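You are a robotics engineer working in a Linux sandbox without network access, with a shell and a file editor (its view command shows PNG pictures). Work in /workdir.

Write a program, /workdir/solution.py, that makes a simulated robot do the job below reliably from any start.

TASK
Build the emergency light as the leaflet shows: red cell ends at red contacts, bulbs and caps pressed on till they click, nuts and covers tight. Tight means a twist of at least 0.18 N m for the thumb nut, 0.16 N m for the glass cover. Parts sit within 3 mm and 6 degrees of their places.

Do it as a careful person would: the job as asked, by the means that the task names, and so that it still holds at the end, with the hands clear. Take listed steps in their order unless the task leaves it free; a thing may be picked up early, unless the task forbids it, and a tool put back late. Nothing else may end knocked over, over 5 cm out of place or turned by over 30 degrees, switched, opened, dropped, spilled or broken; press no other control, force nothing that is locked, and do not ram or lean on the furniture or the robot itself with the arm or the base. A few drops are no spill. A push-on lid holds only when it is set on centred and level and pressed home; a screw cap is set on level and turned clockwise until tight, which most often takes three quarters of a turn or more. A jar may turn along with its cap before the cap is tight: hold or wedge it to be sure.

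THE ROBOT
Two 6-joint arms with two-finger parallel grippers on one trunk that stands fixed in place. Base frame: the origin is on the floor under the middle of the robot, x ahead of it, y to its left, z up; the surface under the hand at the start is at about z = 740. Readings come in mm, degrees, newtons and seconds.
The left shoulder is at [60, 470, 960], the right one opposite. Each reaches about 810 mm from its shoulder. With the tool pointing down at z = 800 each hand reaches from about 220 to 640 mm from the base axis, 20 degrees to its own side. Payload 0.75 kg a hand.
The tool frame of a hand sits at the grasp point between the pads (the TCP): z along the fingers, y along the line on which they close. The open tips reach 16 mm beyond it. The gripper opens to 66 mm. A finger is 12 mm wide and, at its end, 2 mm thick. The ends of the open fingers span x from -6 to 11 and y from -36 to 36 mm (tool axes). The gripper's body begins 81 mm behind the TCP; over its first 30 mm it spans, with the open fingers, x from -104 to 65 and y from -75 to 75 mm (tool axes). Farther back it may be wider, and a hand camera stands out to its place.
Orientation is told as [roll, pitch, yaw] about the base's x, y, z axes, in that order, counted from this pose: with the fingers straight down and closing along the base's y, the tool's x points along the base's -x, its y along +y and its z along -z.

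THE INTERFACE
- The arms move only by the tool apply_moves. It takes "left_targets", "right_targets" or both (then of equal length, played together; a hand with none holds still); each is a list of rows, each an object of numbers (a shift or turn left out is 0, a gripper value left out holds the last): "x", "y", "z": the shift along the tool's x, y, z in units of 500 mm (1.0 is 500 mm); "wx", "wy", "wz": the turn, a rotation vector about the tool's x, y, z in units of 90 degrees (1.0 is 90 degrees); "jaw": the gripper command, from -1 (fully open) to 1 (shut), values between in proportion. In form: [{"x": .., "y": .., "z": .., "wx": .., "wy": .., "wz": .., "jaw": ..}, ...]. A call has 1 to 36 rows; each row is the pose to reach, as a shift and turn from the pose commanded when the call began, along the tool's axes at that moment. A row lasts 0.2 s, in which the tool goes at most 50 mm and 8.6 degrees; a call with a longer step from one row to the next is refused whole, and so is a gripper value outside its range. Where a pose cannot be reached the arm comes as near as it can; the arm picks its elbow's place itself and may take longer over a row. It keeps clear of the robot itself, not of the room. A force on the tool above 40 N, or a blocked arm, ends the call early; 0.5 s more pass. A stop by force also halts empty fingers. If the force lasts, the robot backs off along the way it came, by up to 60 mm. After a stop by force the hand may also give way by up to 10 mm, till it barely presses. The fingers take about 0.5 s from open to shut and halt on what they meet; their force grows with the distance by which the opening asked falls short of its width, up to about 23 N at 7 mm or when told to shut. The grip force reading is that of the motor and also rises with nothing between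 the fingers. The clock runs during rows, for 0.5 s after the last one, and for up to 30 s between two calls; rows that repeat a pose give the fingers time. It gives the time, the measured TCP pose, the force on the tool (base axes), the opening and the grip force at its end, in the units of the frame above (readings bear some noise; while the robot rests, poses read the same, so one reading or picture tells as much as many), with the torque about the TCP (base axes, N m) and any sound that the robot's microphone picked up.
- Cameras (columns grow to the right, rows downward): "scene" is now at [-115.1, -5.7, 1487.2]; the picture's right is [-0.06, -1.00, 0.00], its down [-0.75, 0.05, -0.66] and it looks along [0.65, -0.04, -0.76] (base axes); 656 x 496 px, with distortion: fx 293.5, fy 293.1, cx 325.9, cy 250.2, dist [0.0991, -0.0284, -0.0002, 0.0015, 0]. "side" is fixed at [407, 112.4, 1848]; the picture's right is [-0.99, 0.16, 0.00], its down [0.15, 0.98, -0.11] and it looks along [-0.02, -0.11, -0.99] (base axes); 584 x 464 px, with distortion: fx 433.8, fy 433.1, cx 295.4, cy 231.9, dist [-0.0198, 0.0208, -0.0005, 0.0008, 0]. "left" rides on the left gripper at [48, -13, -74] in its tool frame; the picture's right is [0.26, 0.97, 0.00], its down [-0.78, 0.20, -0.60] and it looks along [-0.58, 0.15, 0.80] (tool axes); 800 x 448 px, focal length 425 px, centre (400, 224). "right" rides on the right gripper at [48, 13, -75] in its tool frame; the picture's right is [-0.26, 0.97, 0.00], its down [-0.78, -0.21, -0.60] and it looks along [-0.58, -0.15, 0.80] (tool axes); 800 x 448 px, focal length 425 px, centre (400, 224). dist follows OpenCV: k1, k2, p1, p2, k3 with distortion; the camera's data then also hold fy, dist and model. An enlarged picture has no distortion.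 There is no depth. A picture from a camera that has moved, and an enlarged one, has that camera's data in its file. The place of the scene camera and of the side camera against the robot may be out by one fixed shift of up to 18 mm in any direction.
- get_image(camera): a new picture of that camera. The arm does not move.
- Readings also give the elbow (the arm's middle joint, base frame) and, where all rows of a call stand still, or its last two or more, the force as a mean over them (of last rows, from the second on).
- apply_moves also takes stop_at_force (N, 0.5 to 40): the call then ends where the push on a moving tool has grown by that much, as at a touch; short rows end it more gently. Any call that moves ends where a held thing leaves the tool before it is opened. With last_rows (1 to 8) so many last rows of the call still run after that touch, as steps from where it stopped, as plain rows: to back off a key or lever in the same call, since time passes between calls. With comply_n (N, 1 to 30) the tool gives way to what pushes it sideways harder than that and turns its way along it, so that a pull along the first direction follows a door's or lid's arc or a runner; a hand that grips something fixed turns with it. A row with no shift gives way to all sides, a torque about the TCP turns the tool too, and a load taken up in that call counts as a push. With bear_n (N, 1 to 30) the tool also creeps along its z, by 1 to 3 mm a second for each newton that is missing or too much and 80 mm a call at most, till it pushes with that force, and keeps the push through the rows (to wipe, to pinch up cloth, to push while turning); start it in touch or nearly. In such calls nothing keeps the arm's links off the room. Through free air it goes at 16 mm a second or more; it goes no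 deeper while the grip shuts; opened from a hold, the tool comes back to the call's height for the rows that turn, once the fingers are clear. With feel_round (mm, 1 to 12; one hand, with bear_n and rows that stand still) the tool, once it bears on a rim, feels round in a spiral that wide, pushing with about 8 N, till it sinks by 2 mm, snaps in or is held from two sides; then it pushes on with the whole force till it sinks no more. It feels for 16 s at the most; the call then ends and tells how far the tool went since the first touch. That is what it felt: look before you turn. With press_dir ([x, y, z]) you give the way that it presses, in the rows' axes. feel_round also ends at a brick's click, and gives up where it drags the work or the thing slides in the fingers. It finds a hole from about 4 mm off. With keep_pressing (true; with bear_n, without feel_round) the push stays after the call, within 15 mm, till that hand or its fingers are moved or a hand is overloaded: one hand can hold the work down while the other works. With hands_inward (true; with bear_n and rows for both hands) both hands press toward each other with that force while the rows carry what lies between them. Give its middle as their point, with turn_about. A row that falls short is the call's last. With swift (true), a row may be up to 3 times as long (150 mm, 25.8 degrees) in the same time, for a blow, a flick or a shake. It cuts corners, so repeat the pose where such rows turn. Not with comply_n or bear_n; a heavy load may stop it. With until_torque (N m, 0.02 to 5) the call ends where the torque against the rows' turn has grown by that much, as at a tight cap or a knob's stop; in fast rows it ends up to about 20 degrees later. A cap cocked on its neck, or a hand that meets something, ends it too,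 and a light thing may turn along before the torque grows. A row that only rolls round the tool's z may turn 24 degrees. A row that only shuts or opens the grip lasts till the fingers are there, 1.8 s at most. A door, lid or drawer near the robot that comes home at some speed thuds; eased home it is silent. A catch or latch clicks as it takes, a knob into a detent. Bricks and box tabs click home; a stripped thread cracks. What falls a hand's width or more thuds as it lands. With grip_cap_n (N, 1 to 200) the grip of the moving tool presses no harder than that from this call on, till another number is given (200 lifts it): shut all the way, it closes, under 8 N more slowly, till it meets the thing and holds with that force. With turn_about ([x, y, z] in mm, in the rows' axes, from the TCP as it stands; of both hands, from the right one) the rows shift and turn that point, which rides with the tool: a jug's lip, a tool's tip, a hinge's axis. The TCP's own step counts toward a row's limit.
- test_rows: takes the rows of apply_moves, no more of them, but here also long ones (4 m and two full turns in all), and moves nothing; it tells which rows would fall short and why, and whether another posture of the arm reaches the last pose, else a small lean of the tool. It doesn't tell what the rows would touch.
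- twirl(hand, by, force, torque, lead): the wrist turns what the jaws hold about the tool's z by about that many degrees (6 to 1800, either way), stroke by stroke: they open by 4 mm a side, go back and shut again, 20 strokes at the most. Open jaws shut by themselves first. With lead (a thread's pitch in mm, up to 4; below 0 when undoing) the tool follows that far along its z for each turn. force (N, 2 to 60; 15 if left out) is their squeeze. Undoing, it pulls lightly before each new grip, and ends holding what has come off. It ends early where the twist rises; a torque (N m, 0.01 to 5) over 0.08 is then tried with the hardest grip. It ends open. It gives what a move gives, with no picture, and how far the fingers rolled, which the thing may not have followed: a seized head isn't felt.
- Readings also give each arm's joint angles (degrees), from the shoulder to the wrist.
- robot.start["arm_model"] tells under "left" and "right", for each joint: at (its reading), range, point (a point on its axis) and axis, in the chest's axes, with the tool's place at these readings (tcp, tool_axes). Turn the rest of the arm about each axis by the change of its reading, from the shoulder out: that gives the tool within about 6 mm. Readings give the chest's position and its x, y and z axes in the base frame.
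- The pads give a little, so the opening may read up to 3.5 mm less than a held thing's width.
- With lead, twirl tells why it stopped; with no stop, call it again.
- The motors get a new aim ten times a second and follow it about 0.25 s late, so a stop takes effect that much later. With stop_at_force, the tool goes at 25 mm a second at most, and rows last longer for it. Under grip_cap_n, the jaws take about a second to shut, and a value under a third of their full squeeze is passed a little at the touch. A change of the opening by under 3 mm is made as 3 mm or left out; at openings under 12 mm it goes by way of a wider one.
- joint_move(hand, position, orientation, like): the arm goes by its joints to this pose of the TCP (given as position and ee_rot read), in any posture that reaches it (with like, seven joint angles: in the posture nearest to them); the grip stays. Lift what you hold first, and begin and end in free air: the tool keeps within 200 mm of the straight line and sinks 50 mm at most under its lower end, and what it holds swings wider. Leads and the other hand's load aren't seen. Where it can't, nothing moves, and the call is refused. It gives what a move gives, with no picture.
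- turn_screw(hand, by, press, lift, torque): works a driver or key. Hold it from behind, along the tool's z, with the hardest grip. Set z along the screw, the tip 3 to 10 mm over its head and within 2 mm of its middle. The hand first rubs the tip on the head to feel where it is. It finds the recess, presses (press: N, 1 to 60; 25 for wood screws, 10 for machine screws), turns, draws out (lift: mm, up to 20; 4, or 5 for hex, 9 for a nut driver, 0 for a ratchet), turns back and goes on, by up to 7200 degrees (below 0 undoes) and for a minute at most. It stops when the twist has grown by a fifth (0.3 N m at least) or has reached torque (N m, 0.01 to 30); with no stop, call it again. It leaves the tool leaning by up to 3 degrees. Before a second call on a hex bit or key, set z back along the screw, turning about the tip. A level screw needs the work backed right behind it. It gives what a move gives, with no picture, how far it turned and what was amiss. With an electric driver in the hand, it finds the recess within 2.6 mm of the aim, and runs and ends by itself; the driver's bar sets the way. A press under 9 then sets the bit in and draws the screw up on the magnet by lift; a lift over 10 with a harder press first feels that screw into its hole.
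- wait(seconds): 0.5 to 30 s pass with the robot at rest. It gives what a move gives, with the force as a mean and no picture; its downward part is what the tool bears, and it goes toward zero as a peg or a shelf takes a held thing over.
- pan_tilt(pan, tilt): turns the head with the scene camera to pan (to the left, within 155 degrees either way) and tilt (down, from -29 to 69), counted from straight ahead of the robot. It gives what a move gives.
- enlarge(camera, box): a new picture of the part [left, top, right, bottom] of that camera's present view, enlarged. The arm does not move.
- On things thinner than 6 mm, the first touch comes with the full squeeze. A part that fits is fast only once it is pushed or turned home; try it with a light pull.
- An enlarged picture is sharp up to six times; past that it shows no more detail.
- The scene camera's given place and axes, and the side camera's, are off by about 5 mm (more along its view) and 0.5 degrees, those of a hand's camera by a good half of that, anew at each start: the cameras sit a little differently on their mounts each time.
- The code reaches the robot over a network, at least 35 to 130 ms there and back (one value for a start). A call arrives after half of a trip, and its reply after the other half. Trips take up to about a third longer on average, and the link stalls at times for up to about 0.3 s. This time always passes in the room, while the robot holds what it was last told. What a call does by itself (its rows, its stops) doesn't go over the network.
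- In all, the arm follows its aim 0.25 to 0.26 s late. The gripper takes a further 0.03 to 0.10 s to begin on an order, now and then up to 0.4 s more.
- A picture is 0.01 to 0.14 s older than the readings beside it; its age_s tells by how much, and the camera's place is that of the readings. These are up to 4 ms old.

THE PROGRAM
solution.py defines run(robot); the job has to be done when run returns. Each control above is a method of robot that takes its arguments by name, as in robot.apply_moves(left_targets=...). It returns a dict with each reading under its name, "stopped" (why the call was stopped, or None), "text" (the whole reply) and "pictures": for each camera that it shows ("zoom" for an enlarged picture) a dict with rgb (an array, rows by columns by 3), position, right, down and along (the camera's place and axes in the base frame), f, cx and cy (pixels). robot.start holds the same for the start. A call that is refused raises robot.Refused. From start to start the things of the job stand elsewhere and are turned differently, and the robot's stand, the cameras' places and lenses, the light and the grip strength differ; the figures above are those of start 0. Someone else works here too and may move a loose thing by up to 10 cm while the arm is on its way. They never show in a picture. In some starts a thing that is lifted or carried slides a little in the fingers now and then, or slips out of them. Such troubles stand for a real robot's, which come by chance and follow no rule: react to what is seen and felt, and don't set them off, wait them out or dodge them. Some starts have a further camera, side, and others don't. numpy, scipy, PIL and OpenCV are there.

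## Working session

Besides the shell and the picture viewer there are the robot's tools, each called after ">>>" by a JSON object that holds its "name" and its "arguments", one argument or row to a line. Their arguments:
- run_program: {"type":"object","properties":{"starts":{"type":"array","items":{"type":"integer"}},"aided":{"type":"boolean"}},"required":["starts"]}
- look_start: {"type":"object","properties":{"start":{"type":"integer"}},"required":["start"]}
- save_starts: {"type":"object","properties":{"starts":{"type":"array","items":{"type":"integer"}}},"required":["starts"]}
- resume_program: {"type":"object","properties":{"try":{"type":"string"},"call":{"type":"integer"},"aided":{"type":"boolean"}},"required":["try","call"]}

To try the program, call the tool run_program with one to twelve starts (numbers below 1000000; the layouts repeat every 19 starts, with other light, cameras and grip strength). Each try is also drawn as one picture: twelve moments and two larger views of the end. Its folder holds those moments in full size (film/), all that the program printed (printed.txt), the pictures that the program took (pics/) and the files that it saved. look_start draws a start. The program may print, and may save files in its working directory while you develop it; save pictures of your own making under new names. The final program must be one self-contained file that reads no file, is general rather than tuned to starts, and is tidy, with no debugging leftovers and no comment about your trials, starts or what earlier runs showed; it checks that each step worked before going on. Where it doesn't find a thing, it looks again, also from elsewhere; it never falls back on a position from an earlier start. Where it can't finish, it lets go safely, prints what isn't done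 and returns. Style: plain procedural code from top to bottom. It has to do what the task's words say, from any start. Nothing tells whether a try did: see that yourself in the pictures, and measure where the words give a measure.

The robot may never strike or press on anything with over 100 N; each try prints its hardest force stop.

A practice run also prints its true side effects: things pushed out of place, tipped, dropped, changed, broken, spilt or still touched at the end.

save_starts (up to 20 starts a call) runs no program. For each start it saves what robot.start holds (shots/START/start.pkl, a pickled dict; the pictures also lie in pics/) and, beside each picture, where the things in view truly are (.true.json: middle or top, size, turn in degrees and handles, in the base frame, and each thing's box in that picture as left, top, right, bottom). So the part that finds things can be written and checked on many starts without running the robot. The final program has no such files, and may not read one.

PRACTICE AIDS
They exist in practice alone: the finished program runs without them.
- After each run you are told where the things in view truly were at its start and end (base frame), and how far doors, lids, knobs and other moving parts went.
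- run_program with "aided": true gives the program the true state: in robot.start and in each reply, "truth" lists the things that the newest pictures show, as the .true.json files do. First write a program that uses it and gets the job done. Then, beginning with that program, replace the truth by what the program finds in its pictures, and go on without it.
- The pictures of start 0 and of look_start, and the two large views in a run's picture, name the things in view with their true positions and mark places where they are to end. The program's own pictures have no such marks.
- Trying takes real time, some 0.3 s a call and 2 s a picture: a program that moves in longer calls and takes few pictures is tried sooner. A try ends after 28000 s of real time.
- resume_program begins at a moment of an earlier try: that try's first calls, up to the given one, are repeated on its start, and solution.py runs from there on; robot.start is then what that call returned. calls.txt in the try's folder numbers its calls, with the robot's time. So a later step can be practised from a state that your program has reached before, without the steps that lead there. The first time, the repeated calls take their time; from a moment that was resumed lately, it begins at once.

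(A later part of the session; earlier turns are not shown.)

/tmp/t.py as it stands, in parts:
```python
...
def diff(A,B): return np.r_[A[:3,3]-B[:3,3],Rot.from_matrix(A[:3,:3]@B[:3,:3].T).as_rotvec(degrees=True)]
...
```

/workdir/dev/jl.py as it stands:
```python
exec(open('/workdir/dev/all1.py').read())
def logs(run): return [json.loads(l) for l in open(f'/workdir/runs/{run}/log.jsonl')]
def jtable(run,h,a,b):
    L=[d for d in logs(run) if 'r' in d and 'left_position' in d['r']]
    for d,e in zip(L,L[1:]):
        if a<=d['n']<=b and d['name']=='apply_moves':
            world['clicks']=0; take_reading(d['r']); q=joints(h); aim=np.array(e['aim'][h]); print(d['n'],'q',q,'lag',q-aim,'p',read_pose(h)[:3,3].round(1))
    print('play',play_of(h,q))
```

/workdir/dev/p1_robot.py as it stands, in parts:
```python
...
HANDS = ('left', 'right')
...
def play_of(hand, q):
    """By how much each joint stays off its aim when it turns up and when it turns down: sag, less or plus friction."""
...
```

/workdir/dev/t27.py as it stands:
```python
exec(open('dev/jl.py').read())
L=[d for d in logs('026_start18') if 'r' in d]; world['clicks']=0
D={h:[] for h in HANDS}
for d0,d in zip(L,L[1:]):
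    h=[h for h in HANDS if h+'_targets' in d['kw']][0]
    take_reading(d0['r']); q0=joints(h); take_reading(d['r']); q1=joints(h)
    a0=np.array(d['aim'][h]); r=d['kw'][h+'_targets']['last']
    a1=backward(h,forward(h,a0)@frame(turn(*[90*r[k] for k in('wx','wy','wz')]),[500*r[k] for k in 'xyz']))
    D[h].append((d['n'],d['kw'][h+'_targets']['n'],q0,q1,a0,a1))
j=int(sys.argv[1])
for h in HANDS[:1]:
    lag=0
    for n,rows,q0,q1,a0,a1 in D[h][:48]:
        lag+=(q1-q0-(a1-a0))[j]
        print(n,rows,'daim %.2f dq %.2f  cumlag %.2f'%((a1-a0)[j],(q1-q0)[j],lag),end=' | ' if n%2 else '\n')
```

```bash
cd /workdir; cat >> dev/t27.py <<'E'
print()
for h in HANDS:
  for j in range(6):
    # reversal: lost motion between consecutive clear moves
    lag=0; seq=[]
    for n,rows,q0,q1,a0,a1 in D[h]:
        lag+=(q1-q0-(a1-a0))[j]; dq=(q1-q0)[j]
        if abs(dq)>.25 and rows!=7: seq.append((np.sign(dq),lag,abs(dq)>3,np.subtract(*play_of(h,q1)[::-1])[j],np.mean(play_of(h,q1),0)[j]))
    S=np.array(seq); d=np.diff(S[:,1]-S[:,4]); rev=np.diff(S[:,0])
    w=-(d*np.sign(rev))[rev!=0]
    print(h,j,'width %.2f sd %.2f model %.2f n%d'%(w.mean(),w.std(),S[:,3].mean(),len(w)),' same-dir sd %.2f'%d[rev==0].std())
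E
python dev/t27.py 0 | tail -12
```

```text
left 0 width 0.16 sd 0.15 model 0.20 n15  same-dir sd 0.18
left 1 width 1.78 sd 0.22 model 1.75 n27  same-dir sd 0.21
left 2 width 1.06 sd 0.38 model 0.70 n31  same-dir sd 0.45
left 3 width 0.10 sd 0.24 model 0.35 n18  same-dir sd 0.25
left 4 width 0.39 sd 0.31 model 0.34 n32  same-dir sd 0.41
left 5 width 0.20 sd 0.27 model 0.40 n21  same-dir sd 0.32
right 0 width 0.30 sd 0.16 model 0.20 n5  same-dir sd 0.14
right 1 width 1.70 sd 0.27 model 1.75 n27  same-dir sd 0.24
right 2 width 1.00 sd 0.60 model 0.71 n31  same-dir sd 0.59
right 3 width 0.09 sd 0.18 model 0.35 n18  same-dir sd 0.21
right 4 width 0.50 sd 0.40 model 0.34 n33  same-dir sd 0.39
right 5 width 0.11 sd 0.22 model 0.40 n21  same-dir sd 0.23
```

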